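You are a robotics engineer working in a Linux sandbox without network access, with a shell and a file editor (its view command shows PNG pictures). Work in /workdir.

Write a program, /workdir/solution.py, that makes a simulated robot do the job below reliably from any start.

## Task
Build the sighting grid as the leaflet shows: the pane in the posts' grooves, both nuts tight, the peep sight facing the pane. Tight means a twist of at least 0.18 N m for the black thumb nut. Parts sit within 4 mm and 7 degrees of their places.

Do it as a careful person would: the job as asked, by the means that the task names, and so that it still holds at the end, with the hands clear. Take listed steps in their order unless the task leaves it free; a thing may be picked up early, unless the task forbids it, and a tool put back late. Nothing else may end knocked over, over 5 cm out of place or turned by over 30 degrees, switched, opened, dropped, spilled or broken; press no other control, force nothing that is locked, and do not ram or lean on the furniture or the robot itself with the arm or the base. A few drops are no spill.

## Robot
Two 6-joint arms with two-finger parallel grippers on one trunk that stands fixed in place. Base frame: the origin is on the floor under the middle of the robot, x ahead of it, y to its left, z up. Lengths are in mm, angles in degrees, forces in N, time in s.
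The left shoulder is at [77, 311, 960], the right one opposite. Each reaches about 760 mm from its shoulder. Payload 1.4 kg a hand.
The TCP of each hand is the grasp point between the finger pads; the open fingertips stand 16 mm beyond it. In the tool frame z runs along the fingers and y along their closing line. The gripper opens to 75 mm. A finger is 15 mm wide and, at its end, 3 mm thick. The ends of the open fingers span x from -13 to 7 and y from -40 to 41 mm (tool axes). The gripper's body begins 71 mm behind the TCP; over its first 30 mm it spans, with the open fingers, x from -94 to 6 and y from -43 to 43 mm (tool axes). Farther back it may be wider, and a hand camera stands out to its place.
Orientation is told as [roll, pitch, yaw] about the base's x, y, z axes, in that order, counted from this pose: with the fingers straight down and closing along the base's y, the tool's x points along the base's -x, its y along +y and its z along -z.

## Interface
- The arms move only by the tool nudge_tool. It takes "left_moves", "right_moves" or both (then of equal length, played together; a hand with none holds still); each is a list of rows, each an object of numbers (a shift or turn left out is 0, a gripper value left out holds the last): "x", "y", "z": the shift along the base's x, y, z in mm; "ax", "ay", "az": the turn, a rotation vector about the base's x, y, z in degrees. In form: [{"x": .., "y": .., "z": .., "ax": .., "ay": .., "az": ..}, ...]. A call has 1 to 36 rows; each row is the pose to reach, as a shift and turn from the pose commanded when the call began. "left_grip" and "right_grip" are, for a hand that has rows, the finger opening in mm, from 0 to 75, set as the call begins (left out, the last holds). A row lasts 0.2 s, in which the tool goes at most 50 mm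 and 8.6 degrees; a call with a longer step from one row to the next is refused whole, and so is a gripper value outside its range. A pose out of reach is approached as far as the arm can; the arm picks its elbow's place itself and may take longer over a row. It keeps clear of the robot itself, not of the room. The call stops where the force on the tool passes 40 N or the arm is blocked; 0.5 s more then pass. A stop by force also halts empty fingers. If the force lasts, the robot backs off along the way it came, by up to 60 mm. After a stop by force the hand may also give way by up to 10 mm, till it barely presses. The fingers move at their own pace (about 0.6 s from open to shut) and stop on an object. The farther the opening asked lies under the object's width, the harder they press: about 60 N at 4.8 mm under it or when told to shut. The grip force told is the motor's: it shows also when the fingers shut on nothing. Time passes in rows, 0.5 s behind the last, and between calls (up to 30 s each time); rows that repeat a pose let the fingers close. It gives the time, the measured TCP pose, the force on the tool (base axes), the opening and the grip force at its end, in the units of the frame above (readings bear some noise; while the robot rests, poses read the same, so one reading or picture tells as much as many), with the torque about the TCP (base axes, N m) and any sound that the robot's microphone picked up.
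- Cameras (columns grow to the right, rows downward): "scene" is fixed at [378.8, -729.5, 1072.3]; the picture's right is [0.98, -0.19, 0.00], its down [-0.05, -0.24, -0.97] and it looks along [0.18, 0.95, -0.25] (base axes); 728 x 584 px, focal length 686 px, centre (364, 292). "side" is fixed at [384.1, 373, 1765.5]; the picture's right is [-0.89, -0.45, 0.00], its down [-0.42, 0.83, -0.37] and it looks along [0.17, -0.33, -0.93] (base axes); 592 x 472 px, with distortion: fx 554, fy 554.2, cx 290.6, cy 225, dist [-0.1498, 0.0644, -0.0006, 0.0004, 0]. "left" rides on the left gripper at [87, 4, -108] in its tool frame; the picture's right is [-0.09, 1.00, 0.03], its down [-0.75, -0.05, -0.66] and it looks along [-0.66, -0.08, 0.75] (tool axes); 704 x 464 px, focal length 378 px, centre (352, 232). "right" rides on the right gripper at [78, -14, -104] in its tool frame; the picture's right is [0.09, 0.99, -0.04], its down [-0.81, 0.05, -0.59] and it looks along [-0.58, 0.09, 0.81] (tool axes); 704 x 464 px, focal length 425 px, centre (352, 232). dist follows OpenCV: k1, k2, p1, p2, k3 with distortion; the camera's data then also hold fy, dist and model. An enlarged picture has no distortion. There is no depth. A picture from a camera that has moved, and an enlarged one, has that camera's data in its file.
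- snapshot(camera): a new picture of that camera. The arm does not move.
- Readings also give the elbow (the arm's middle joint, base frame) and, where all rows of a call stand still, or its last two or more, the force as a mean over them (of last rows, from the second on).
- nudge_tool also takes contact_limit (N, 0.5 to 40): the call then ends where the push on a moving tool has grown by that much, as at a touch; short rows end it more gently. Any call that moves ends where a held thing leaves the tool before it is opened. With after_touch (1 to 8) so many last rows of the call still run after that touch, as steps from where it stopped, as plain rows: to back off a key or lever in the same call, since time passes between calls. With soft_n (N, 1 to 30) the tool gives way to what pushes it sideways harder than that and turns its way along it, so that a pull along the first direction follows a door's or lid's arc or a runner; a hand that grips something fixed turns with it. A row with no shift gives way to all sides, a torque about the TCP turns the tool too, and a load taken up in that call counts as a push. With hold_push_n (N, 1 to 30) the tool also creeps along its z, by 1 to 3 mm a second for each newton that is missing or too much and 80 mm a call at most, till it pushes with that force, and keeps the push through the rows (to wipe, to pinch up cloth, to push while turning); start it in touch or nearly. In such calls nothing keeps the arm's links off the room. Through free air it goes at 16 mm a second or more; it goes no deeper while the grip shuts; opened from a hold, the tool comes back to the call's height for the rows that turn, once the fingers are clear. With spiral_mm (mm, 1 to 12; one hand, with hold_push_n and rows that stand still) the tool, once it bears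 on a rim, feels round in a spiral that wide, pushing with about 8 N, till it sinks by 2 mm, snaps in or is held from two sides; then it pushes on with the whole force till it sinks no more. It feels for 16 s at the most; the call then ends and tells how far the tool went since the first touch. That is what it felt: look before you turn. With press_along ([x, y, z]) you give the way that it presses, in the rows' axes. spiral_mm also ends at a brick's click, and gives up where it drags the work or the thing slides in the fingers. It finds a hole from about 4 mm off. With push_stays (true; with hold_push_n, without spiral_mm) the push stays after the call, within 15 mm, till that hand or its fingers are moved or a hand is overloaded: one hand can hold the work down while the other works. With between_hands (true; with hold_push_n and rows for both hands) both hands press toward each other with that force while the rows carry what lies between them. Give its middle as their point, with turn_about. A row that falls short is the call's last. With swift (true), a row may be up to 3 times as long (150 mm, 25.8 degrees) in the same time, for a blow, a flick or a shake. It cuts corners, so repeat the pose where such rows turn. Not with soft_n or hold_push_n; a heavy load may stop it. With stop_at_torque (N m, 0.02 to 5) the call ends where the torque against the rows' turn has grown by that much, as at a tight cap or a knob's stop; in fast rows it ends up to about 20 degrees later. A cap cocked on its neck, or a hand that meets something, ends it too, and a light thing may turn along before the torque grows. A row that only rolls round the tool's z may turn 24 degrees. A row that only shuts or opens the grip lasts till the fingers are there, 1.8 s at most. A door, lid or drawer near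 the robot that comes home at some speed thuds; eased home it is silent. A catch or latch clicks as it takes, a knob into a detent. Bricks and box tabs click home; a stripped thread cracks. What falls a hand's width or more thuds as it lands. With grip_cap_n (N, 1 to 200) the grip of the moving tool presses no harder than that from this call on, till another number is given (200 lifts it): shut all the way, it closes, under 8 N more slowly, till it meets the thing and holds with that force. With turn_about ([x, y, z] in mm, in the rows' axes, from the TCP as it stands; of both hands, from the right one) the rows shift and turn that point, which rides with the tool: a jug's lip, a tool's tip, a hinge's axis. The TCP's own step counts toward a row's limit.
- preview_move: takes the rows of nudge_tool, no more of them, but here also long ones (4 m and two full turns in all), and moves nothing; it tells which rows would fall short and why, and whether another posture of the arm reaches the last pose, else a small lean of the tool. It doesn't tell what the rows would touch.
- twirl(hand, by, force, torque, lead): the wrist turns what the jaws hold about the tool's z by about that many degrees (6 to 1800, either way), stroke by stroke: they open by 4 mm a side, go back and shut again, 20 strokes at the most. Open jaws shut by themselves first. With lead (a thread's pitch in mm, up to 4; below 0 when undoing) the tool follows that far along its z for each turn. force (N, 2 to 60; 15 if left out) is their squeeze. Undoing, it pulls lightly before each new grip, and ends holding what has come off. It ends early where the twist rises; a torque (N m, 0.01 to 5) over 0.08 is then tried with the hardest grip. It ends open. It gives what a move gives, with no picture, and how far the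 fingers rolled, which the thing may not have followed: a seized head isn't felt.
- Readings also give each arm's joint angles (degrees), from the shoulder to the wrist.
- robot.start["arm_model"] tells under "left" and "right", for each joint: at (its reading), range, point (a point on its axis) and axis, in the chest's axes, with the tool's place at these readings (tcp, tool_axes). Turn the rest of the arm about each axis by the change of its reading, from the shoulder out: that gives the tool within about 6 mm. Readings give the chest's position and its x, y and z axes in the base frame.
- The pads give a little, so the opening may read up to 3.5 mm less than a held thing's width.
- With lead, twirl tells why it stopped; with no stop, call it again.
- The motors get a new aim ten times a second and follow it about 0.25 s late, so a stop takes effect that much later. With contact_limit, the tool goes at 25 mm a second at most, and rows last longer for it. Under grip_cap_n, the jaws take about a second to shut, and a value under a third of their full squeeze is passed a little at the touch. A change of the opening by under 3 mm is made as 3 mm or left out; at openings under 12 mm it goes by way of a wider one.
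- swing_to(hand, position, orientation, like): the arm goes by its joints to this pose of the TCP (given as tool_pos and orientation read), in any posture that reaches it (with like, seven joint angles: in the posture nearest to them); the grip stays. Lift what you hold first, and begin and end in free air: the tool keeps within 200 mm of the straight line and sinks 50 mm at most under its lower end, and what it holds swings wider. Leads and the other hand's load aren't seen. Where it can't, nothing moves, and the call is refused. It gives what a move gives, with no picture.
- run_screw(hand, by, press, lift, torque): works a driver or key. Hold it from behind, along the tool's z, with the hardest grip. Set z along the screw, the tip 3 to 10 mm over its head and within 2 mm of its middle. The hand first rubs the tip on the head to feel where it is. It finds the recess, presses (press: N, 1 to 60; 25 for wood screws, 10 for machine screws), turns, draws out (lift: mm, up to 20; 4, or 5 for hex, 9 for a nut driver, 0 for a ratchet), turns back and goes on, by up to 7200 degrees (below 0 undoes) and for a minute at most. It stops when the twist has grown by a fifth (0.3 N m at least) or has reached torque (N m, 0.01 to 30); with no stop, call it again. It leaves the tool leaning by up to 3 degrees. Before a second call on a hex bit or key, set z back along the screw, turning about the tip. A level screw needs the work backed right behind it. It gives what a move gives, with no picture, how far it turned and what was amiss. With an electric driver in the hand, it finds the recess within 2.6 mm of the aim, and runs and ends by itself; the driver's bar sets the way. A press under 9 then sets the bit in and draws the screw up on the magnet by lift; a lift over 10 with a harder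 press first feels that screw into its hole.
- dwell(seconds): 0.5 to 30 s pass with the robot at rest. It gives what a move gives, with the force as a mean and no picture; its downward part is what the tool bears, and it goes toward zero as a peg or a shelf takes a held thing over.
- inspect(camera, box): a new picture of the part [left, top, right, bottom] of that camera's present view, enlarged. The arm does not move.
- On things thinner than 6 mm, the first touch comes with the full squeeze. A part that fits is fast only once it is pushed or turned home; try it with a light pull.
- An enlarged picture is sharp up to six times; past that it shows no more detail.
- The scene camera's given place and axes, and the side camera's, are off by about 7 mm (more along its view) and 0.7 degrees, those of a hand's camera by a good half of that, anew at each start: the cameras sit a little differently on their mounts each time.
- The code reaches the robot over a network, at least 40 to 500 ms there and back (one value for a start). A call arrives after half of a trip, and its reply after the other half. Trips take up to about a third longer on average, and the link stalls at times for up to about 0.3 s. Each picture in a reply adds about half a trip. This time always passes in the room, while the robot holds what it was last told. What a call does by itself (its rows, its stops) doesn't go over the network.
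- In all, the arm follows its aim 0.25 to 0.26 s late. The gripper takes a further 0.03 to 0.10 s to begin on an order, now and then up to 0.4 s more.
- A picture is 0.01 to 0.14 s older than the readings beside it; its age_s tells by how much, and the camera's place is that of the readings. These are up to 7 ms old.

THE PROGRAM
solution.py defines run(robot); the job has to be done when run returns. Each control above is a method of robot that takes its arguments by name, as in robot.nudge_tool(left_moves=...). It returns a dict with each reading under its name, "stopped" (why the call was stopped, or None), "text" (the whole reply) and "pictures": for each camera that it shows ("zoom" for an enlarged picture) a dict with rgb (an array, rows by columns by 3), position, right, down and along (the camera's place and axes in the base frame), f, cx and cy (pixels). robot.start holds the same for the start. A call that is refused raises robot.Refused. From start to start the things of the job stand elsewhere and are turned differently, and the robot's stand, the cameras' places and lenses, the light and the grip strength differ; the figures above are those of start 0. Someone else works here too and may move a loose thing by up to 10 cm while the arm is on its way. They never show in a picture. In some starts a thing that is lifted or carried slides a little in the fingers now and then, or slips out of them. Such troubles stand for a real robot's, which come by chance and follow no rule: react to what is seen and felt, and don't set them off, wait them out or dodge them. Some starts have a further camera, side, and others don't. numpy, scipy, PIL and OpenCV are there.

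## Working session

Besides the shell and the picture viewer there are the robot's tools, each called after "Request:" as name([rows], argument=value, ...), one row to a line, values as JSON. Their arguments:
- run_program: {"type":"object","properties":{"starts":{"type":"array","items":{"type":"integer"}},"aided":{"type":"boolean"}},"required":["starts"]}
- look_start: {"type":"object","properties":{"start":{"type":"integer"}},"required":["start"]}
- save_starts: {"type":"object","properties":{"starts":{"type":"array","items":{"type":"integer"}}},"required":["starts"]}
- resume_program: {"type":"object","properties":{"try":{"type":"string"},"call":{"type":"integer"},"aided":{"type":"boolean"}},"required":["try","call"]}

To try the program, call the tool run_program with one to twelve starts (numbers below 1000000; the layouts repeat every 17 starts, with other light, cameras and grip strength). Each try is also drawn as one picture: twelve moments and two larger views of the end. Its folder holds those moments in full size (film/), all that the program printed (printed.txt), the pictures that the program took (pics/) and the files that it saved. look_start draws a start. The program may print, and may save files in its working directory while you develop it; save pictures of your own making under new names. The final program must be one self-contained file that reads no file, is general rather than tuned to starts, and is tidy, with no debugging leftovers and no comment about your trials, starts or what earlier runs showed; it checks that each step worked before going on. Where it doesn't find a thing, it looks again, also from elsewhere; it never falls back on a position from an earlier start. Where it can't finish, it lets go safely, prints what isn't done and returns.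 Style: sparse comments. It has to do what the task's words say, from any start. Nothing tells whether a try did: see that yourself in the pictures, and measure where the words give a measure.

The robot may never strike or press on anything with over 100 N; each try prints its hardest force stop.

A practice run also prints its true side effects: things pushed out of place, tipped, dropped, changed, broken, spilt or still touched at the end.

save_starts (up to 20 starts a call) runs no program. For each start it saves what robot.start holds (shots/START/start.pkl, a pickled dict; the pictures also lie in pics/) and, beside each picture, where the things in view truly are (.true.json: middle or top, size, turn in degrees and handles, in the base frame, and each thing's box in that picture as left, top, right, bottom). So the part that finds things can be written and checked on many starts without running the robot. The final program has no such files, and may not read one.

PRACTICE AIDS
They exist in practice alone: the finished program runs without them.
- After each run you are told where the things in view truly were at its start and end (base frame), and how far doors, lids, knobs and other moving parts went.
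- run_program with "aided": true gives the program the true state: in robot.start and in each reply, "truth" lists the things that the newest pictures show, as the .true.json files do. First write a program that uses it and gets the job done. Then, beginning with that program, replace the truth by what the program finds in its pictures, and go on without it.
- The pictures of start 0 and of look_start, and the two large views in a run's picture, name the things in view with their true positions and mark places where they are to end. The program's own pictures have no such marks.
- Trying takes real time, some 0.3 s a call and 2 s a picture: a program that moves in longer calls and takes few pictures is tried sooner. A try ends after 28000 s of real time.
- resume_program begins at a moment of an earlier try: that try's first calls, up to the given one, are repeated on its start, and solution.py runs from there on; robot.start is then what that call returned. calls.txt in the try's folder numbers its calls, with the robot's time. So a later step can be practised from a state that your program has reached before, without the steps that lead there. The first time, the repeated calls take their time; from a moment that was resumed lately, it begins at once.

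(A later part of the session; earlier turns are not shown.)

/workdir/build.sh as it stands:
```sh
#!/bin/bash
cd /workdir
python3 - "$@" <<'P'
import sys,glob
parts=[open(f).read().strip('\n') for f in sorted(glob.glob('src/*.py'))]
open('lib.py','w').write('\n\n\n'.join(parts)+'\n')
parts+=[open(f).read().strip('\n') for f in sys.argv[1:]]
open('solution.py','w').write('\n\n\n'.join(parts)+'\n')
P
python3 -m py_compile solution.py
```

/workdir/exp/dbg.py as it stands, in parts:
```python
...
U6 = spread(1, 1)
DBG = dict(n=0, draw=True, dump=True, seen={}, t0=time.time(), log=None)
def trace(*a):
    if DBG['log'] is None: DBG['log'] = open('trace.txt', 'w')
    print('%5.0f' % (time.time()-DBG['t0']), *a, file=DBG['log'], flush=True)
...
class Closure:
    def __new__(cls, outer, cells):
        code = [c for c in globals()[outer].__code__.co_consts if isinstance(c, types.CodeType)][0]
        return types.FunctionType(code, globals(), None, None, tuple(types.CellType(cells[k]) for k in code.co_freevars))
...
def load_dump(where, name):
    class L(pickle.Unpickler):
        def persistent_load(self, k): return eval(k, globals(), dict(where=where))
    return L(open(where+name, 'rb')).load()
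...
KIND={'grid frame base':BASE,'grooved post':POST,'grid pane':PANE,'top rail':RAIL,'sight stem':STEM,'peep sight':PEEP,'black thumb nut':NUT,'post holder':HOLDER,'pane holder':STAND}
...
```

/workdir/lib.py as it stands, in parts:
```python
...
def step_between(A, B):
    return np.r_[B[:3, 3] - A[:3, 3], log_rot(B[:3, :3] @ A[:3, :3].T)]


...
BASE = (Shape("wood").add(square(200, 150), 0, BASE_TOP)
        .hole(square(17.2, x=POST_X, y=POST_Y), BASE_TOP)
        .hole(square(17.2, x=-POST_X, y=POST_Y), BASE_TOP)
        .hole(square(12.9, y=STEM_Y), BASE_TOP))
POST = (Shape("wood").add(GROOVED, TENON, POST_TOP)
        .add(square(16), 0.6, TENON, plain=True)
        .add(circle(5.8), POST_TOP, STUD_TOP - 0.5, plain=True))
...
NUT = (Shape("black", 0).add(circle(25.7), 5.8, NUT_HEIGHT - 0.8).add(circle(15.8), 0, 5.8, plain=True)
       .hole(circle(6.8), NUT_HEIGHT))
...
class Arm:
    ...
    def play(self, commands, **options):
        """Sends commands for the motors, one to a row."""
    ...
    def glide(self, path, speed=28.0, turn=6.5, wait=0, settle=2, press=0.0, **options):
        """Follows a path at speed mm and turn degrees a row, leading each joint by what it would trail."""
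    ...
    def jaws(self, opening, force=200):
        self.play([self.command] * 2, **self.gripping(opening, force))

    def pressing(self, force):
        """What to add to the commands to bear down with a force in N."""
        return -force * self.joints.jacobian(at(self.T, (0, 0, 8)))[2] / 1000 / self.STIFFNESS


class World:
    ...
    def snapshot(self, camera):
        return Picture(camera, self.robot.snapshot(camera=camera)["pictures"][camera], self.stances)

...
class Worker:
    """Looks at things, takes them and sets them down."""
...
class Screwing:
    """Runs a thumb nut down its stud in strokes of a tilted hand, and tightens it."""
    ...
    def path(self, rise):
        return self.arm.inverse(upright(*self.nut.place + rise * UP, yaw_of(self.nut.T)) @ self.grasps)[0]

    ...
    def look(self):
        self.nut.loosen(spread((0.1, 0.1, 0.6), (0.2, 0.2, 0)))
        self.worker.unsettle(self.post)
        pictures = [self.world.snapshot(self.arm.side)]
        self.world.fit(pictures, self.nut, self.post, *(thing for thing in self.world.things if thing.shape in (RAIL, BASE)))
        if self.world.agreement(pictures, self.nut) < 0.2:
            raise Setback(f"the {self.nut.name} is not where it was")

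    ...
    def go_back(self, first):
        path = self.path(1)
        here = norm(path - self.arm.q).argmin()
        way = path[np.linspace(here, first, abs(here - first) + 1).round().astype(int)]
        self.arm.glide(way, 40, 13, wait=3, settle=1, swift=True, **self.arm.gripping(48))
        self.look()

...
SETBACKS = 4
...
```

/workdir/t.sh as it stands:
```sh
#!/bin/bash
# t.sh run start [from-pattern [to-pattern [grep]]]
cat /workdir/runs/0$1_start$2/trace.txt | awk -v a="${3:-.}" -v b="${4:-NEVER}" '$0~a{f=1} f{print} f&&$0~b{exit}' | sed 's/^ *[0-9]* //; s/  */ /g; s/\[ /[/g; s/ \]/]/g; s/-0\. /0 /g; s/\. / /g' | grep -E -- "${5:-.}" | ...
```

Request:
run_program(starts=[1,2,12,14,4,5,6,7], aided=true)

```text
start 1: the program ran to its end; ended at 3222 s after 1496 calls; force stops 0; side effects: none; picture: runs/033_start1/film.png
truly, at the start (base frame, mm): grid frame base middle [432.0, 0.0, 746.0], turned -97.0 degrees; grooved post middle [365.0, 156.0, 818.0], turned 165.0 degrees; grooved post middle [427.0, 152.0, 818.0], turned 9.0 degrees; grid pane middle [448.0, -192.0, 793.0], turned -16.0 degrees; top rail middle [263.0, -72.0, 743.0], turned -90.0 degrees; sight stem middle [257.0, 134.0, 762.0], turned 79.0 degrees; peep sight middle [230.0, 59.0, 757.0], turned -57.0 degrees; black thumb nut middle [342.0, -300.0, 743.0], turned 54.0 degrees; black thumb nut middle [228.0, -233.0, 743.0], turned -17.0 degrees; post holder middle [427.0, 152.0, 746.0], turned -93.0 degrees; pane holder middle [448.0, -190.0, 747.0], turned -106.0 degrees; wooden palm middle [454.0, 304.0, 783.0], turned -126.0 degrees; thick thumb middle [280.0, 362.0, 763.0], turned -73.0 degrees; brass column middle [451.0, -377.0, 812.0], turned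 -85.0 degrees; prism arm middle [257.0, -380.0, 750.0], turned -130.0 degrees; column holder middle [451.0, -377.0, 749.0], turned -85.0 degrees
truly, at the end (base frame, mm): grid frame base middle [428.0, -6.0, 746.0], turned -120.0 degrees; grooved post middle [507.0, 35.0, 819.0], turned -122.0 degrees; grooved post middle [433.0, -94.0, 819.0], turned 60.0 degrees; grid pane middle [469.0, -30.0, 811.0], turned 60.0 degrees; top rail middle [470.0, -31.0, 875.0], turned -119.0 degrees; sight stem middle [257.0, 134.0, 762.0], turned 79.0 degrees; peep sight middle [230.0, 59.0, 757.0], turned -57.0 degrees; black thumb nut middle [507.0, 35.0, 890.0], turned -90.0 degrees; black thumb nut middle [275.0, -255.0, 743.0], turned -16.0 degrees; leaflet middle [670.0, -57.0, 868.0], turned -91.0 degrees; post holder middle [427.0, 152.0, 746.0], turned -93.0 degrees; thick thumb middle [280.0, 362.0, 763.0], turned -73.0 degrees; pane holder middle [448.0, -190.0, 747.0], turned -106.0 degrees; wrist stand middle [328.0, 510.0, 766.0], turned -78.0 degrees; wooden palm middle [454.0, 304.0, 783.0], turned -126.0 degrees; long fingertip middle [387.0, 643.0, 772.0], turned -111.0 degrees
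Setback: the nut is not where it was
Setback: the nut doesn't get tight
Setback: the nut doesn't get tight
Setback: the nut doesn't get tight
Not done 3221.7

start 2: the program ran to its end; ended at 1961 s after 846 calls; force stops 0; side effects: none; picture: runs/033_start2/film.png
truly, at the start (base frame, mm): grid frame base middle [411.0, 34.0, 753.0], turned -90.0 degrees; grooved post middle [462.0, -119.0, 825.0], turned -168.0 degrees; grooved post middle [405.0, -144.0, 825.0], turned -66.0 degrees; grid pane middle [473.0, 188.0, 800.0], turned 169.0 degrees; top rail middle [239.0, 134.0, 750.0], turned -82.0 degrees; sight stem middle [457.0, 285.0, 769.0], turned 122.0 degrees; peep sight middle [227.0, 264.0, 764.0], turned -80.0 degrees; black thumb nut middle [242.0, -100.0, 750.0], turned 42.0 degrees; black thumb nut middle [229.0, -42.0, 750.0], turned -146.0 degrees; pane holder middle [473.0, 186.0, 754.0], turned 79.0 degrees; post holder middle [405.0, -144.0, 753.0], turned 114.0 degrees; thick thumb middle [375.0, 384.0, 770.0], turned -134.0 degrees; wooden palm middle [420.0, 417.0, 790.0], turned -69.0 degrees; brass column middle [423.0, -297.0, 819.0], turned -39.0 degrees; column holder middle [423.0, -297.0, 756.0], turned -39.0 degrees; prism arm middle [261.0, -343.0, 757.0], turned -78.0 degrees
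truly, at the end (base frame, mm): grid frame base middle [413.0, 33.0, 753.0], turned -93.0 degrees; grooved post middle [464.0, 104.0, 826.0], turned -95.0 degrees; grooved post middle [458.0, -44.0, 826.0], turned 87.0 degrees; grid pane middle [461.0, 30.0, 818.0], turned 87.0 degrees; top rail middle [461.0, 30.0, 882.0], turned -93.0 degrees; sight stem middle [457.0, 285.0, 769.0], turned 122.0 degrees; peep sight middle [227.0, 264.0, 764.0], turned -80.0 degrees; black thumb nut middle [184.0, -111.0, 750.0], turned 41.0 degrees; black thumb nut middle [464.0, 104.0, 897.0], turned 103.0 degrees; brass column middle [423.0, -297.0, 819.0], turned -39.0 degrees; leaflet middle [636.0, -540.0, 875.0], turned -84.0 degrees; lucida board middle [341.0, -533.0, 770.0], turned -68.0 degrees; column holder middle [423.0, -297.0, 756.0], turned -39.0 degrees; wooden palm middle [420.0, 417.0, 790.0], turned -69.0 degrees; prism arm middle [261.0, -343.0, 757.0], turned -78.0 degrees; thick thumb middle [375.0, 384.0, 770.0], turned -134.0 degrees
Setback: the nut is not where it was
Setback: the nut doesn't get tight
Setback: the nut doesn't get tight
Setback: the part that goes in socket 2 is not within reach
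Not done 1961.0

start 12: the program ran to its end; ended at 3221 s after 1428 calls; force stops 0; side effects: none; picture: runs/033_start12/film.png
truly, at the start (base frame, mm): grid frame base middle [403.0, -57.0, 761.0], turned -91.0 degrees; grooved post middle [343.0, -262.0, 832.0], turned -66.0 degrees; grooved post middle [404.0, -249.0, 832.0], turned -175.0 degrees; grid pane middle [363.0, 111.0, 808.0], turned -15.0 degrees; top rail middle [520.0, -83.0, 757.0], turned -95.0 degrees; sight stem middle [295.0, 41.0, 776.0], turned -37.0 degrees; peep sight middle [305.0, 244.0, 772.0], turned -150.0 degrees; black thumb nut middle [226.0, -166.0, 758.0], turned -51.0 degrees; black thumb nut middle [271.0, -81.0, 758.0], turned 158.0 degrees; pane holder middle [364.0, 113.0, 762.0], turned -105.0 degrees; post holder middle [404.0, -249.0, 760.0], turned -78.0 degrees; thick thumb middle [348.0, 296.0, 778.0], turned -77.0 degrees; wooden palm middle [446.0, 261.0, 797.0], turned -79.0 degrees; brass column middle [465.0, -357.0, 827.0], turned -36.0 degrees; prism arm middle [268.0, -410.0, 764.0], turned -116.0 degrees; column holder middle [465.0, -357.0, 764.0], turned -36.0 degrees
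truly, at the end (base frame, mm): grid frame base middle [365.0, -19.0, 761.0], turned -138.0 degrees; grooved post middle [452.0, -5.0, 833.0], turned -140.0 degrees; grooved post middle [342.0, -105.0, 833.0], turned 42.0 degrees; grid pane middle [396.0, -55.0, 826.0], turned -137.0 degrees; top rail middle [398.0, -56.0, 889.0], turned -138.0 degrees; sight stem middle [295.0, 41.0, 776.0], turned -37.0 degrees; peep sight middle [305.0, 244.0, 772.0], turned -150.0 degrees; black thumb nut middle [226.0, -166.0, 758.0], turned -51.0 degrees; black thumb nut middle [452.0, -5.0, 905.0], turned -47.0 degrees; leaflet middle [659.0, -92.0, 883.0], turned -97.0 degrees; pane holder middle [374.0, 139.0, 762.0], turned -106.0 degrees; wrist stand middle [359.0, 513.0, 781.0], turned -48.0 degrees; thick thumb middle [348.0, 296.0, 778.0], turned -77.0 degrees; post holder middle [398.0, -248.0, 760.0], turned -77.0 degrees; wooden palm middle [446.0, 261.0, 797.0], turned -79.0 degrees; long finger joint middle [396.0, 663.0, 785.0], turned -101.0 degrees
Setback: the nut doesn't get tight
Setback: the nut doesn't get tight
Setback: the nut doesn't get tight
Setback: the nut is not where it was
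Not done 3221.1

start 14: the program ran to its end; ended at 3638 s after 1599 calls; force stops 0; side effects: none; picture: runs/033_start14/film.png
truly, at the start (base frame, mm): grid frame base middle [455.0, -41.0, 755.0], turned -84.0 degrees; grooved post middle [350.0, 101.0, 827.0], turned 101.0 degrees; grooved post middle [412.0, 104.0, 827.0], turned 82.0 degrees; grid pane middle [446.0, -245.0, 802.0], turned 9.0 degrees; top rail middle [296.0, -78.0, 752.0], turned -81.0 degrees; sight stem middle [461.0, 185.0, 771.0], turned -16.0 degrees; peep sight middle [465.0, 231.0, 766.0], turned 114.0 degrees; black thumb nut middle [282.0, 99.0, 752.0], turned 172.0 degrees; black thumb nut middle [276.0, -204.0, 752.0], turned -13.0 degrees; wrist stand middle [377.0, 534.0, 775.0], turned -125.0 degrees; pane holder middle [445.0, -244.0, 756.0], turned -81.0 degrees; wooden palm middle [437.0, 343.0, 792.0], turned -95.0 degrees; thick thumb middle [355.0, 274.0, 772.0], turned -110.0 degrees; long finger joint middle [408.0, 646.0, 780.0], turned -98.0 degrees; brass column middle [432.0, -375.0, 821.0], turned -115.0 degrees; column holder middle [432.0, -375.0, 758.0], turned -115.0 degrees
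truly, at the end (base frame, mm): grid frame base middle [407.0, 20.0, 755.0], turned -145.0 degrees; grooved post middle [495.0, 23.0, 828.0], turned -148.0 degrees; grooved post middle [373.0, -62.0, 828.0], turned 35.0 degrees; grid pane middle [433.0, -19.0, 820.0], turned 35.0 degrees; top rail middle [434.0, -20.0, 884.0], turned -146.0 degrees; sight stem middle [472.0, 206.0, 771.0], turned -24.0 degrees; peep sight middle [465.0, 231.0, 766.0], turned 115.0 degrees; black thumb nut middle [282.0, 99.0, 752.0], turned 172.0 degrees; black thumb nut middle [495.0, 23.0, 899.0], turned 174.0 degrees; leaflet middle [700.0, -31.0, 877.0], turned -107.0 degrees; post holder middle [442.0, 179.0, 755.0], turned -114.0 degrees; wrist stand middle [377.0, 534.0, 775.0], turned -125.0 degrees; wooden palm middle [437.0, 343.0, 792.0], turned -95.0 degrees; thick thumb middle [355.0, 274.0, 772.0], turned -110.0 degrees; pane holder middle [445.0, -244.0, 756.0], turned -81.0 degrees; long finger joint middle [408.0, 646.0, 780.0], turned -98.0 degrees
Setback: the nut doesn't get tight
Setback: the left arm doesn't reach far enough
Setback: the nut doesn't get tight
Setback: the nut doesn't get tight
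Not done 3638.4

start 4: the program did not end by itself; ended at 54 s after 28 calls; force stops 0; side effects: none; picture: runs/033_start4/film.png
truly, at the start (base frame, mm): grid frame base middle [542.0, -91.0, 748.0], turned -104.0 degrees; grooved post middle [464.0, 97.0, 820.0], turned 82.0 degrees; grooved post middle [526.0, 88.0, 820.0], turned -86.0 degrees; grid pane middle [447.0, -271.0, 795.0], turned 4.0 degrees; top rail middle [346.0, -53.0, 745.0], turned -127.0 degrees; sight stem middle [369.0, 63.0, 764.0], turned 169.0 degrees; peep sight middle [319.0, 110.0, 759.0], turned -149.0 degrees; black thumb nut middle [455.0, -385.0, 745.0], turned -87.0 degrees; black thumb nut middle [381.0, -178.0, 745.0], turned -159.0 degrees; pane holder middle [447.0, -269.0, 749.0], turned -86.0 degrees; thick thumb middle [505.0, 304.0, 765.0], turned -126.0 degrees; wrist stand middle [532.0, 405.0, 768.0], turned -86.0 degrees; long finger joint middle [558.0, 574.0, 773.0], turned -104.0 degrees; wooden palm middle [578.0, 305.0, 785.0], turned -121.0 degrees; prism arm middle [374.0, -430.0, 752.0], turned -125.0 degrees; peg board middle [592.0, 596.0, 747.0], turned -104.0 degrees
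truly, at the end (base frame, mm): grid frame base middle [542.0, -91.0, 748.0], turned -104.0 degrees; grooved post middle [464.0, 97.0, 820.0], turned 82.0 degrees; grooved post middle [526.0, 88.0, 820.0], turned -86.0 degrees; grid pane middle [447.0, -271.0, 795.0], turned 4.0 degrees; top rail middle [346.0, -53.0, 745.0], turned -127.0 degrees; sight stem middle [369.0, 63.0, 764.0], turned 169.0 degrees; peep sight middle [319.0, 110.0, 759.0], turned -149.0 degrees; black thumb nut middle [455.0, -385.0, 745.0], turned -87.0 degrees; black thumb nut middle [381.0, -178.0, 745.0], turned -159.0 degrees; prism arm middle [374.0, -430.0, 752.0], turned -125.0 degrees; brass column middle [565.0, -436.0, 814.0], turned -96.0 degrees; wrist stand middle [532.0, 405.0, 768.0], turned -86.0 degrees; long finger joint middle [558.0, 574.0, 773.0], turned -104.0 degrees; lucida board middle [459.0, -647.0, 765.0], turned -82.0 degrees; thick thumb middle [505.0, 304.0, 765.0], turned -126.0 degrees; column holder middle [565.0, -436.0, 751.0], turned -96.0 degrees

start 5: the program ran to its end; ended at 3154 s after 1385 calls; force stops 0; side effects: none; picture: runs/033_start5/film.png
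truly, at the start (base frame, mm): grid frame base middle [484.0, -19.0, 756.0], turned 84.0 degrees; grooved post middle [432.0, 143.0, 827.0], turned -167.0 degrees; grooved post middle [494.0, 144.0, 827.0], turned -167.0 degrees; grid pane middle [561.0, -221.0, 803.0], turned -34.0 degrees; top rail middle [362.0, -21.0, 752.0], turned -97.0 degrees; sight stem middle [289.0, 165.0, 771.0], turned 36.0 degrees; peep sight middle [503.0, 199.0, 767.0], turned 19.0 degrees; black thumb nut middle [353.0, -212.0, 753.0], turned 76.0 degrees; black thumb nut middle [390.0, -290.0, 753.0], turned -73.0 degrees; brass column middle [523.0, -349.0, 822.0], turned -137.0 degrees; pane holder middle [562.0, -220.0, 757.0], turned -124.0 degrees; column holder middle [523.0, -349.0, 759.0], turned -137.0 degrees; prism arm middle [317.0, -436.0, 759.0], turned -43.0 degrees; thick thumb middle [404.0, 292.0, 773.0], turned -134.0 degrees; long finger joint middle [470.0, 676.0, 780.0], turned -110.0 degrees; wooden palm middle [524.0, 296.0, 792.0], turned -134.0 degrees
truly, at the end (base frame, mm): grid frame base middle [485.0, -20.0, 756.0], turned 81.0 degrees; grooved post middle [426.0, -85.0, 828.0], turned 78.0 degrees; grooved post middle [450.0, 61.0, 828.0], turned -99.0 degrees; grid pane middle [438.0, -11.0, 821.0], turned 81.0 degrees; top rail middle [437.0, -12.0, 884.0], turned -100.0 degrees; sight stem middle [289.0, 165.0, 771.0], turned 36.0 degrees; peep sight middle [503.0, 199.0, 767.0], turned 19.0 degrees; black thumb nut middle [353.0, -212.0, 753.0], turned 76.0 degrees; black thumb nut middle [426.0, -85.0, 900.0], turned -116.0 degrees; pane holder middle [562.0, -220.0, 757.0], turned -123.0 degrees; brass column middle [523.0, -349.0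, 822.0], turned -137.0 degrees; post holder middle [488.0, 147.0, 755.0], turned -88.0 degrees; thick thumb middle [404.0, 292.0, 773.0], turned -134.0 degrees; column holder middle [523.0, -349.0, 759.0], turned -137.0 degrees; leaflet middle [780.0, -134.0, 878.0], turned -99.0 degrees; wooden palm middle [524.0, 296.0, 792.0], turned -134.0 degrees
Setback: the nut doesn't get tight
Setback: the nut doesn't get tight
Setback: the nut is not where it was
Setback: the nut doesn't get tight
Not done 3154.4

start 6: the program ran to its end; ended at 1379 s after 597 calls; force stops 0; side effects: none; picture: runs/033_start6/film.png
truly, at the start (base frame, mm): grid frame base middle [551.0, 4.0, 753.0], turned -106.0 degrees; grooved post middle [429.0, -218.0, 824.0], turned 168.0 degrees; grooved post middle [485.0, -243.0, 824.0], turned 66.0 degrees; grid pane middle [535.0, 181.0, 800.0], turned -5.0 degrees; top rail middle [424.0, -57.0, 749.0], turned -101.0 degrees; sight stem middle [327.0, 117.0, 768.0], turned 70.0 degrees; peep sight middle [508.0, 260.0, 763.0], turned -132.0 degrees; black thumb nut middle [316.0, -94.0, 750.0], turned 119.0 degrees; black thumb nut middle [314.0, -235.0, 750.0], turned 85.0 degrees; post holder middle [485.0, -243.0, 752.0], turned -114.0 degrees; prism arm middle [348.0, -376.0, 756.0], turned -76.0 degrees; pane holder middle [535.0, 183.0, 754.0], turned -95.0 degrees; thick thumb middle [449.0, 408.0, 770.0], turned -36.0 degrees; brass column middle [547.0, -405.0, 819.0], turned -108.0 degrees; column holder middle [547.0, -405.0, 756.0], turned -108.0 degrees; wooden palm middle [583.0, 389.0, 789.0], turned -80.0 degrees
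truly, at the end (base frame, mm): grid frame base middle [551.0, 4.0, 753.0], turned -107.0 degrees; grooved post middle [618.0, 61.0, 825.0], turned -109.0 degrees; grooved post middle [576.0, -81.0, 825.0], turned 74.0 degrees; grid pane middle [597.0, -11.0, 818.0], turned 74.0 degrees; top rail middle [597.0, -11.0, 881.0], turned -106.0 degrees; sight stem middle [327.0, 117.0, 768.0], turned 70.0 degrees; peep sight middle [508.0, 260.0, 763.0], turned -132.0 degrees; black thumb nut middle [618.0, 61.0, 897.0], turned 121.0 degrees; black thumb nut middle [314.0, -235.0, 750.0], turned 85.0 degrees; brass column middle [547.0, -405.0, 819.0], turned -108.0 degrees; prism arm middle [348.0, -376.0, 756.0], turned -76.0 degrees; thick thumb middle [449.0, 408.0, 770.0], turned -36.0 degrees; lucida board middle [461.0, -578.0, 770.0], turned -51.0 degrees; column holder middle [547.0, -405.0, 756.0], turned -108.0 degrees; wooden palm middle [583.0, 389.0, 789.0], turned -80.0 degrees; post holder middle [482.0, -241.0, 752.0], turned -114.0 degrees
Setback: the right arm finds no free way
Setback: the left arm was stopped in row 2 (left hand): the held thing left the tool; the commanded pose is now the measured one
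Setback: no hand has room to turn the nut
Setback: no hand has room to turn the nut
Not done 1378.8

start 7: the program ran to its end; ended at 3279 s after 1517 calls; force stops 0; side effects: none; picture: runs/033_start7/film.png
truly, at the start (base frame, mm): grid frame base middle [396.0, 36.0, 751.0], turned -88.0 degrees; grooved post middle [296.0, 198.0, 823.0], turned 118.0 degrees; grooved post middle [351.0, 227.0, 823.0], turned 128.0 degrees; grid pane middle [369.0, -145.0, 798.0], turned 18.0 degrees; top rail middle [227.0, -53.0, 748.0], turned -92.0 degrees; sight stem middle [502.0, -51.0, 767.0], turned -175.0 degrees; peep sight middle [237.0, 108.0, 762.0], turned -130.0 degrees; black thumb nut middle [281.0, -18.0, 748.0], turned -54.0 degrees; black thumb nut middle [509.0, -119.0, 748.0], turned 70.0 degrees; prism arm middle [240.0, -384.0, 755.0], turned -23.0 degrees; brass column middle [429.0, -377.0, 817.0], turned -101.0 degrees; column holder middle [429.0, -377.0, 754.0], turned -101.0 degrees; lucida board middle [412.0, -565.0, 768.0], turned -85.0 degrees; post holder middle [351.0, 227.0, 751.0], turned -62.0 degrees; thick thumb middle [332.0, 343.0, 768.0], turned -38.0 degrees; wooden palm middle [464.0, 356.0, 788.0], turned -59.0 degrees
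truly, at the end (base frame, mm): grid frame base middle [392.0, 39.0, 751.0], turned -94.0 degrees; grooved post middle [445.0, 109.0, 824.0], turned -96.0 degrees; grooved post middle [434.0, -38.0, 824.0], turned 86.0 degrees; grid pane middle [439.0, 35.0, 816.0], turned 86.0 degrees; top rail middle [440.0, 35.0, 880.0], turned -94.0 degrees; sight stem middle [502.0, -51.0, 767.0], turned -175.0 degrees; peep sight middle [237.0, 108.0, 762.0], turned -130.0 degrees; black thumb nut middle [445.0, 109.0, 895.0], turned -138.0 degrees; black thumb nut middle [509.0, -119.0, 748.0], turned 70.0 degrees; post holder middle [349.0, 226.0, 751.0], turned -62.0 degrees; brass column middle [429.0, -377.0, 817.0], turned -101.0 degrees; prism arm middle [240.0, -384.0, 755.0], turned -23.0 degrees; wooden palm middle [464.0, 356.0, 788.0], turned -59.0 degrees; thick thumb middle [332.0, 343.0, 768.0], turned -38.0 degrees; column holder middle [429.0, -377.0, 754.0], turned -101.0 degrees; lucida board middle [412.0, -565.0, 768.0], turned -85.0 degrees
Setback: the nut doesn't get tight
Setback: the nut doesn't get tight
Setback: the nut doesn't get tight
Setback: the nut doesn't get tight
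Not done 3278.6
```

```bash
cd /workdir; ls runs/033_start4; tail -3 runs/033_start4/trace.txt; cat runs/033_start4/printed.txt; tail -2 runs/033_start4/calls.txt | cut -c1-200; for s in 1 2 12 14 5 6 7; do echo "-- $s"; ./t.sh 33 $s . NEVER "twist|stroke True|= screw" | head -6; done; free -m
```

```text
calls.txt
dump
film
film.png
fit001_left_0.jpg
fit002_right_0.jpg
fit003_right_0.jpg
fit004_right_0.jpg
fit005_side_0.jpg
fit006_right_0.jpg
fit007_left_0.jpg
fit008_left_0.jpg
fit009_left_0.jpg
fit010_right_0.jpg
fit016_right_0.jpg
fit018_left_0.jpg
fit020_scene_0.jpg
fit021_left_0.jpg
fit023_right_0.jpg
fit024_left_0.jpg
glides.pkl
pics
printed.txt
solution.py
trace.txt
truth.txt
  147 guess nut [ 455. -382.  744.] 0 3 0.67
  175   fit 51 stem sc:55/0.50 si:52/0.41 le:56/0.43 le:46/0.65 le:51/0.46 le:46/0.51 le:49/0.58 ri:50/0.66 ri:49/0.63 ri:36/0.51 ri:50/0.51 [-0.1  2.5  0.4  0.  -0.   2.4]
  175 guess stem [366.  67. 763.] 0 78 0.57
27 53.7 s nudge_tool
28 53.9 s snapshot
-- 1
===== screw left tilt 30 arc 145 clock 384.5
 stroke True 2.3 24.6 [0.03, 0.05, 0.0]
 no twist [-0.68 -0.75 -0.52 -0.14 -0.16 -13.9]
 stroke True 1.6 25.1 [0.03, 0.03, 0.08]
 no twist [-0.26 1.84 -0.22 -0.57 -0.04 -12.65]
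 stroke True 1.6 24.8 [0.06, 0.02, 0.1]
-- 2
===== screw left tilt 10 arc 220 clock 426.1
 stroke True 1.0 24.5 [0.03, 0.01, 0.01]
 no twist [0.16 -0.25 -0.31 -0.21 -0.51 -10.28]
 stroke True 0.7 24.5 [-0.11, -0.02, 0.02]
 no twist [0.88 -1.09 -0.41 -0.19 0.11 -11.13]
 stroke True 0.6 24.8 [0.0, 0.03, 0.05]
-- 12
===== screw left tilt 25 arc 145 clock 355.9
 stroke True 1.6 25.2 [0.01, 0.01, 0.01]
 no twist [-0.17 1.34 -0.34 -0.51 -0.31 -14.35]
 stroke True 0.7 24.6 [0.01, 0.04, -0.01]
 no twist [1.53 2.41 0.04 -0.65 0.1 -13.12]
 stroke True 0.8 25.2 [0.05, 0.0, 0.0]
-- 14
===== screw left tilt 35 arc 130 clock 417.9
 stroke True 1.1 25.1 [0.05, 0.02, 0.06]
 no twist [1.31 2.92 -0.23 -0.7 0.1 -13.32]
 stroke True 0.6 24.6 [0.03, 0.03, 0.04]
 no twist [0.49 3.22 -0.62 -0.86 -0.07 -12.58]
 stroke True 0.6 25.1 [0.06, -0.06, 0.09]
-- 5
===== screw right tilt 0 arc 230 clock 325.7
 stroke True 0.9 24.6 [-0.01, 0.03, 0.02]
 no twist [-0.58 -0.75 -0.5 -0.5 0.27 -12.43]
 stroke True 0.0 24.6 [-0.01, 0.03, 0.05]
 no twist [1.03 -1.46 -0.36 -0.6 -0.16 -11.71]
 stroke True -0.4 25.1 [0.08, 0.02, 0.01]
-- 6
===== screw left tilt 50 arc 70 clock 530.3
 stroke True 1.3 24.6 [0.01, 0.07, 0.07]
 no twist [1.11 2.05 -0.42 -0.5 -0.1 -12.03]
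 stroke True 1.1 24.8 [-0.02, -0.07, 0.07]
 no twist [2.65 2.33 -0.91 -0.87 -0.26 -12.54]
 stroke True 1.0 24.6 [0.04, -0.03, 0.08]
-- 7
===== screw left tilt 5 arc 225 clock 334.6
 stroke True 1.8 24.6 [0.08, 0.0, 0.01]
 no twist [0.86 1.04 -0.14 -0.34 -0.05 -10.63]
 stroke True 0.6 24.4 [0.03, 0.01, 0.01]
 no twist [1.14 -0.91 -0.31 -0.21 0.46 -11.77]
 stroke True -0.3 25.0 [0.01, 0.02, 0.05]
               total        used        free      shared  buff/cache   available
Mem:            3984         364        3246          13         624        3619
Swap:              0           0           0
```

```bash
cd /workdir && ./t.sh 33 2 "= screw" SETBACK | grep -E "stroke|twist|fit" | cut -c1-90 | sed -n 14,42p;  awk '$1>195' runs/033_start2/truth.txt | head -30; grep -c . runs/033_start2/calls.txt; ls runs/033_start2/pics | tail -3
```

```text
 stroke False 3.4 24.8 [-0.04, -0.03, 0.0]
 fit 231 all left nut 0.74 post 0.54 base 0.82 rail 0.66
 stroke False 2.8 24.5 [-0.05, 0.01, 0.01]
 fit 232 all left nut 0.76 post 0.47 base 0.89 rail 0.60
 stroke False 2.4 24.8 [-0.02, 0.06, -0.01]
 fit 233 all left nut 0.73 post 0.58 base 0.86 rail 0.65
 stroke False 1.8 25.2 [0.01, 0.07, 0.06]
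 fit 234 all left nut 0.75 post 0.73 base 0.89 rail 0.61
 stroke True 1.0 24.5 [0.03, 0.01, 0.01]
 fit 235 all left nut 0.68 post 0.86 base 0.83 rail 0.31
 no twist [0.16 -0.25 -0.31 -0.21 -0.51 -10.28]
 fit 236 all left nut 0.71 post 0.55 base 0.86 rail 0.58
 stroke True 0.7 24.5 [-0.11, -0.02, 0.02]
 fit 237 all left nut 0.72 post 0.77 base 0.90 rail 0.36
 no twist [0.88 -1.09 -0.41 -0.19 0.11 -11.13]
 fit 238 all left nut 0.72 post 0.61 base 0.86 rail 0.65
 stroke True 0.6 24.8 [0.0, 0.03, 0.05]
 fit 239 all left nut 0.67 post 0.90 base 0.88 rail 0.35
 no twist [1.35 0.53 -0.97 -0.64 -0.45 -10.95]
 fit 240 all left nut 0.72 post 0.64 base 0.79 rail 0.66
 stroke True 0.6 24.8 [0.05, -0.02, 0.06]
 fit 241 all left nut 0.70 post 0.69 base 0.83 rail 0.50
 no twist [0.75 -0.03 -1.22 -0.27 -0.91 -11.71]
 fit 242 all left nut 0.75 post 0.54 base 0.83 rail 0.66
 stroke True 0.3 25.2 [-0.04, -0.04, 0.01]
 fit 243 all left nut 0.68 post 0.89 base 0.86 rail 0.47
 no twist [1.27 -0.26 -1.09 -0.56 -0.74 -11.06]
 fit 244 all left nut 0.71 post 0.58 base 0.88 rail 0.64
 stroke True 0.4 24.8 [0.0, 0.0, 0.04]
209  black thumb nut [229.0, -42.0, 778.0] -146.0 0
210  black thumb nut [457.0, 106.0, 923.0] 179.0 1
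213  black thumb nut [456.0, 107.0, 912.0] 179.0 0
215  black thumb nut [459.0, 108.0, 913.0] 179.0 1
217  black thumb nut [458.0, 108.0, 903.0] 179.0 0
226  black thumb nut [459.0, 108.0, 901.0] -105.0 0
229  black thumb nut [459.0, 108.0, 899.0] -28.0 0
231  top rail [458.0, 34.0, 882.0] -90.0 0
233  black thumb nut [459.0, 108.0, 897.0] -167.0 0
262  grooved post [455.0, 108.0, 826.0] -91.0 3
262  grooved post [457.0, -40.0, 826.0] 90.0 2
262  grid pane [456.0, 34.0, 818.0] 91.0 2
262  top rail [455.0, 34.0, 882.0] -89.0 3
262  black thumb nut [452.0, 108.0, 897.0] 154.0 3
264  grid pane [459.0, 32.0, 818.0] 90.0 0
272  grooved post [461.0, 107.0, 826.0] -93.0 0
272  black thumb nut [461.0, 107.0, 897.0] 112.0 0
291  grooved post [458.0, -42.0, 826.0] 89.0 0
291  top rail [460.0, 32.0, 882.0] -91.0 0
314  grid frame base [413.0, 33.0, 753.0] -92.0 0
314  grooved post [464.0, 105.0, 826.0] -95.0 0
314  black thumb nut [464.0, 105.0, 897.0] 105.0 0
317  grid pane [461.0, 31.0, 818.0] 88.0 0
318  grooved post [458.0, -44.0, 826.0] 88.0 0
319  top rail [462.0, 31.0, 882.0] -92.0 0
846
900_right.png
902_right.json
902_right.png
```

```bash
cd /workdir
./t.sh 33 1 "= screw" "no twist" | tail -5; grep -n -m1 -A4 -B2 swing runs/033_start1/calls.txt; ./t.sh 33 1 . "no twist" ANCHOR
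```

```text
ANCHOR stopped in row 17 (left hand): the torque grew by the amount asked; the commanded pose is now the measured one []
the left arm was stopped in row 17 (left hand): the torque grew by the amount asked; the commanded pose is now the measured one
 stroke True 2.3 24.6 [0.03, 0.05, 0.0]
 fit 236 all left nut 0.49 post 0.57 rail 0.49
 no twist [-0.68 -0.75 -0.52 -0.14 -0.16 -13.9]
410-410 645.3 s snapshot
411-411 652.2 s nudge_tool
412:412 653.0 s swing_to
413-413 655.6 s nudge_tool
414-414 655.6 s snapshot
415-415 657.0 s nudge_tool
416-416 664.8 s nudge_tool
ANCHOR stopped in row 17 (left hand): the torque grew by the amount asked; the commanded pose is now the measured one []
```

```bash
cd /workdir && cat > exp/e17.py <<'E'
def run(robot):
    w, pics, things = load_dump('/workdir/runs/033_start1/dump/', 'fit236'); w.robot = robot
    for a in w.arms: a.robot = robot
    DBG['dump'] = False
    W = Worker.__new__(Worker); W.world, W.rng = w, w.rng
    S = Screwing(W, things[0]); a = S.arm; S.look(); k0 = len(S.grasps)//3
    def truth(): return [(x['name'][-4:], x['yaw']) for x in robot.snapshot(camera=a.side)['truth'] if KIND.get(x['name']) in (NUT, POST, BASE) and (x['centre'][1] > 30 or 'base' in x['name'])]
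    for force in (50, 200):
        a.jaws(0, force); T0 = a.T; p = S.path(0); d = (p[k0+2]-p[k0])/10; c0 = a.command.copy(); trace('grip', a.reply[a.side+'_gripper_force'], a.opening, truth())
        for k in (1, 2, 3, 4, 5, 6, 8, 10, 10):
            a.play([c0+d*k+a.pressing(9)]*2); trace(k, a.reply[a.side+'_ft_torque'], a.reply[a.side+'_ft_force'], (step_between(T0, a.T)/U6).round(1), truth())
        S.go_back(k0)
    for turn in (1, 2, 3):
        a.jaws(0, 200); T0 = a.T
        try: a.glide(S.path(0)[k0+1:k0+4], turn=turn, wait=3, press=9, stop_at_torque=.25)
        except Stopped as e: pass
        trace('turn', turn, (step_between(T0, a.T)/U6).round(1), truth()); S.go_back(k0)
E
./build.sh exp/dbg.py exp/e17.py
```

```text
(no output)
```

Request:
resume_program(try="033_start1", call=414, aided=true)

```text
start 1: the program ran to its end; ended at 713 s after 60 calls; force stops 0; side effects: none; picture: runs/034_start1/film.png
truly, at the start (base frame, mm): grid frame base middle [432.0, 0.0, 746.0], turned -97.0 degrees; grooved post middle [365.0, 156.0, 818.0], turned 165.0 degrees; grooved post middle [427.0, 152.0, 818.0], turned 9.0 degrees; grid pane middle [448.0, -192.0, 793.0], turned -16.0 degrees; top rail middle [263.0, -72.0, 743.0], turned -90.0 degrees; sight stem middle [257.0, 134.0, 762.0], turned 79.0 degrees; peep sight middle [230.0, 59.0, 757.0], turned -57.0 degrees; black thumb nut middle [342.0, -300.0, 743.0], turned 54.0 degrees; black thumb nut middle [228.0, -233.0, 743.0], turned -17.0 degrees; post holder middle [427.0, 152.0, 746.0], turned -93.0 degrees; pane holder middle [448.0, -190.0, 747.0], turned -106.0 degrees; wooden palm middle [454.0, 304.0, 783.0], turned -126.0 degrees; thick thumb middle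 [280.0, 362.0, 763.0], turned -73.0 degrees; brass column middle [451.0, -377.0, 812.0], turned -85.0 degrees; prism arm middle [257.0, -380.0, 750.0], turned -130.0 degrees; column holder middle [451.0, -377.0, 749.0], turned -85.0 degrees
truly, at the end (base frame, mm): grid frame base middle [432.0, 0.0, 746.0], turned -97.0 degrees; grooved post middle [489.0, 68.0, 819.0], turned -100.0 degrees; grooved post middle [470.0, -80.0, 819.0], turned 83.0 degrees; grid pane middle [479.0, -6.0, 811.0], turned 83.0 degrees; top rail middle [480.0, -7.0, 875.0], turned -97.0 degrees; sight stem middle [257.0, 134.0, 762.0], turned 79.0 degrees; peep sight middle [230.0, 59.0, 757.0], turned -57.0 degrees; black thumb nut middle [489.0, 68.0, 890.0], turned 25.0 degrees; black thumb nut middle [275.0, -255.0, 743.0], turned -16.0 degrees; post holder middle [427.0, 152.0, 746.0], turned -93.0 degrees; leaflet middle [670.0, -57.0, 868.0], turned -91.0 degrees; wooden palm middle [454.0, 304.0, 783.0], turned -126.0 degrees; prism arm middle [257.0, -380.0, 750.0], turned -130.0 degrees; brass column middle [451.0, -377.0, 812.0], turned -85.0 degrees; pane holder middle [448.0, -190.0, 747.0], turned -106.0 degrees; column holder middle [451.0, -377.0, 749.0], turned -85.0 degrees
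```

```bash
cd /workdir; ./t.sh 34 1
```

```text
 fit 1 all left nut 0.50 post 0.57 rail 0.58
grip 50.2 24.6 [('base', -97.0), ('post', -100.0), (' nut', 44.0)]
1 [-0.05, -0.22, 0.11] [-4.1, 1.7, 4.3] [-0.7 -0.6 0 0 0.2 -0.2] [('base', -97.0), ('post', -100.0), (' nut', 43.0)]
2 [-0.04, -0.2, 0.2] [-4.1, 1.6, 4.4] [-0.9 -0.8 -0.2 0.1 0.3 -0.5] [('base', -97.0), ('post', -100.0), (' nut', 43.0)]
3 [-0.01, -0.23, 0.31] [-4.9, 1.9, 4.7] [-0.8 -1.3 -0.3 0.3 0.4 -1.3] [('base', -97.0), ('post', -101.0), (' nut', 42.0)]
4 [-0.04, -0.33, 0.32] [-6.5, 2.1, 3.5] [-0.5 -2 -0.2 0.5 0.7 -2.] [('base', -97.0), ('post', -101.0), (' nut', 41.0)]
5 [-0.07, -0.35, 0.34] [-6.7, 1.9, 4.2] [-0.5 -2.3 -0.3 0.8 1 -3.] [('base', -97.0), ('post', -101.0), (' nut', 40.0)]
6 [-0.24, -0.33, 0.33] [-5.5, 1.5, 4.8] [-0.3 -2.3 -0.3 0.9 1.2 -4.] [('base', -97.0), ('post', -101.0), (' nut', 39.0)]
8 [-0.24, -0.39, 0.38] [-5.9, 1.3, 4.2] [0.4 -2.1 -0.3 1.2 1.9 -5.7] [('base', -97.0), ('post', -101.0), (' nut', 37.0)]
10 [-0.36, -0.33, 0.41] [-6.1, 2.4, 4.4] [0.7 -1.6 -0.3 1.4 2.6 -7.7] [('base', -97.0), ('post', -101.0), (' nut', 35.0)]
10 [-0.33, -0.35, 0.36] [-6.6, 2.9, 4.3] [0.4 -1.6 -0.4 1.5 2.7 -8.] [('base', -97.0), ('post', -101.0), (' nut', 35.0)]
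 fit 2 all left nut 0.41 post 0.35 base 0.86 rail 0.38
grip 49.9 24.6 [('base', -97.0), ('post', -100.0), (' nut', 36.0)]
1 [-0.05, -0.1, 0.1] [-3.1, 0.0, 5.7] [0.2 0.1 -0.2 0.1 -0.1 -0.1] [('base', -97.0), ('post', -100.0), (' nut', 36.0)]
2 [-0.08, -0.08, 0.21] [-7.1, 0.9, 3.8] [-0.1 0.1 -0.3 0.2 -0.1 -0.6] [('base', -97.0), ('post', -100.0), (' nut', 36.0)]
3 [-0.1, -0.07, 0.26] [-8.0, 1.6, 4.2] [0.4 0.1 -0.4 0.3 0 -1.2] [('base', -97.0), ('post', -100.0), (' nut', 35.0)]
4 [0.03, -0.09, 0.3] [-7.4, 0.9, 5.3] [0.4 0.5 -0.5 0.2 -0.1 -2.1] [('base', -97.0), ('post', -101.0), (' nut', 35.0)]
5 [-0.07, -0.1, 0.34] [-7.2, 0.7, 4.4] [1 0.4 -0.4 0.5 0 -2.6] [('base', -97.0), ('post', -101.0), (' nut', 34.0)]
6 [-0.02, -0.13, 0.4] [-7.8, -0.1, 4.1] [1 0.6 -0.4 0.5 0 -3.5] [('base', -97.0), ('post', -101.0), (' nut', 34.0)]
8 [0.01, -0.13, 0.42] [-7.0, 0.5, 4.6] [1.1 0.8 -0.5 0.5 0 -5.4] [('base', -97.0), ('post', -101.0), (' nut', 32.0)]
10 [0.03, -0.1, 0.42] [-7.4, 0.5, 4.6] [1.4 1 -0.6 0.6 -0.1 -7.2] [('base', -97.0), ('post', -101.0), (' nut', 30.0)]
10 [0.03, -0.08, 0.38] [-7.4, 0.8, 4.7] [1.2 0.9 -0.6 0.6 -0.1 -7.5] [('base', -97.0), ('post', -101.0), (' nut', 30.0)]
 fit 3 all left nut 0.48 post 0.44 base 0.84 rail 0.43
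turn 1 [1.6 1.1 -0.6 0.2 0.8 -12.4] [('base', -97.0), ('post', -101.0), (' nut', 25.0)]
 fit 4 all left nut 0.51 post 0.36 base 0.85 rail 0.48
turn 2 [1.1 0.4 -1 0 0.8 -14.] [('base', -97.0), ('post', -101.0), (' nut', 24.0)]
 fit 5 all left nut 0.49 post 0.35 base 0.87 rail 0.43
turn 3 [0.8 -0.8 -0.9 -1 1.1 -13.4] [('base', -97.0), ('post', -101.0), (' nut', 23.0)]
 fit 6 all left nut 0.52 post 0.41 base 0.80 rail 0.47
```

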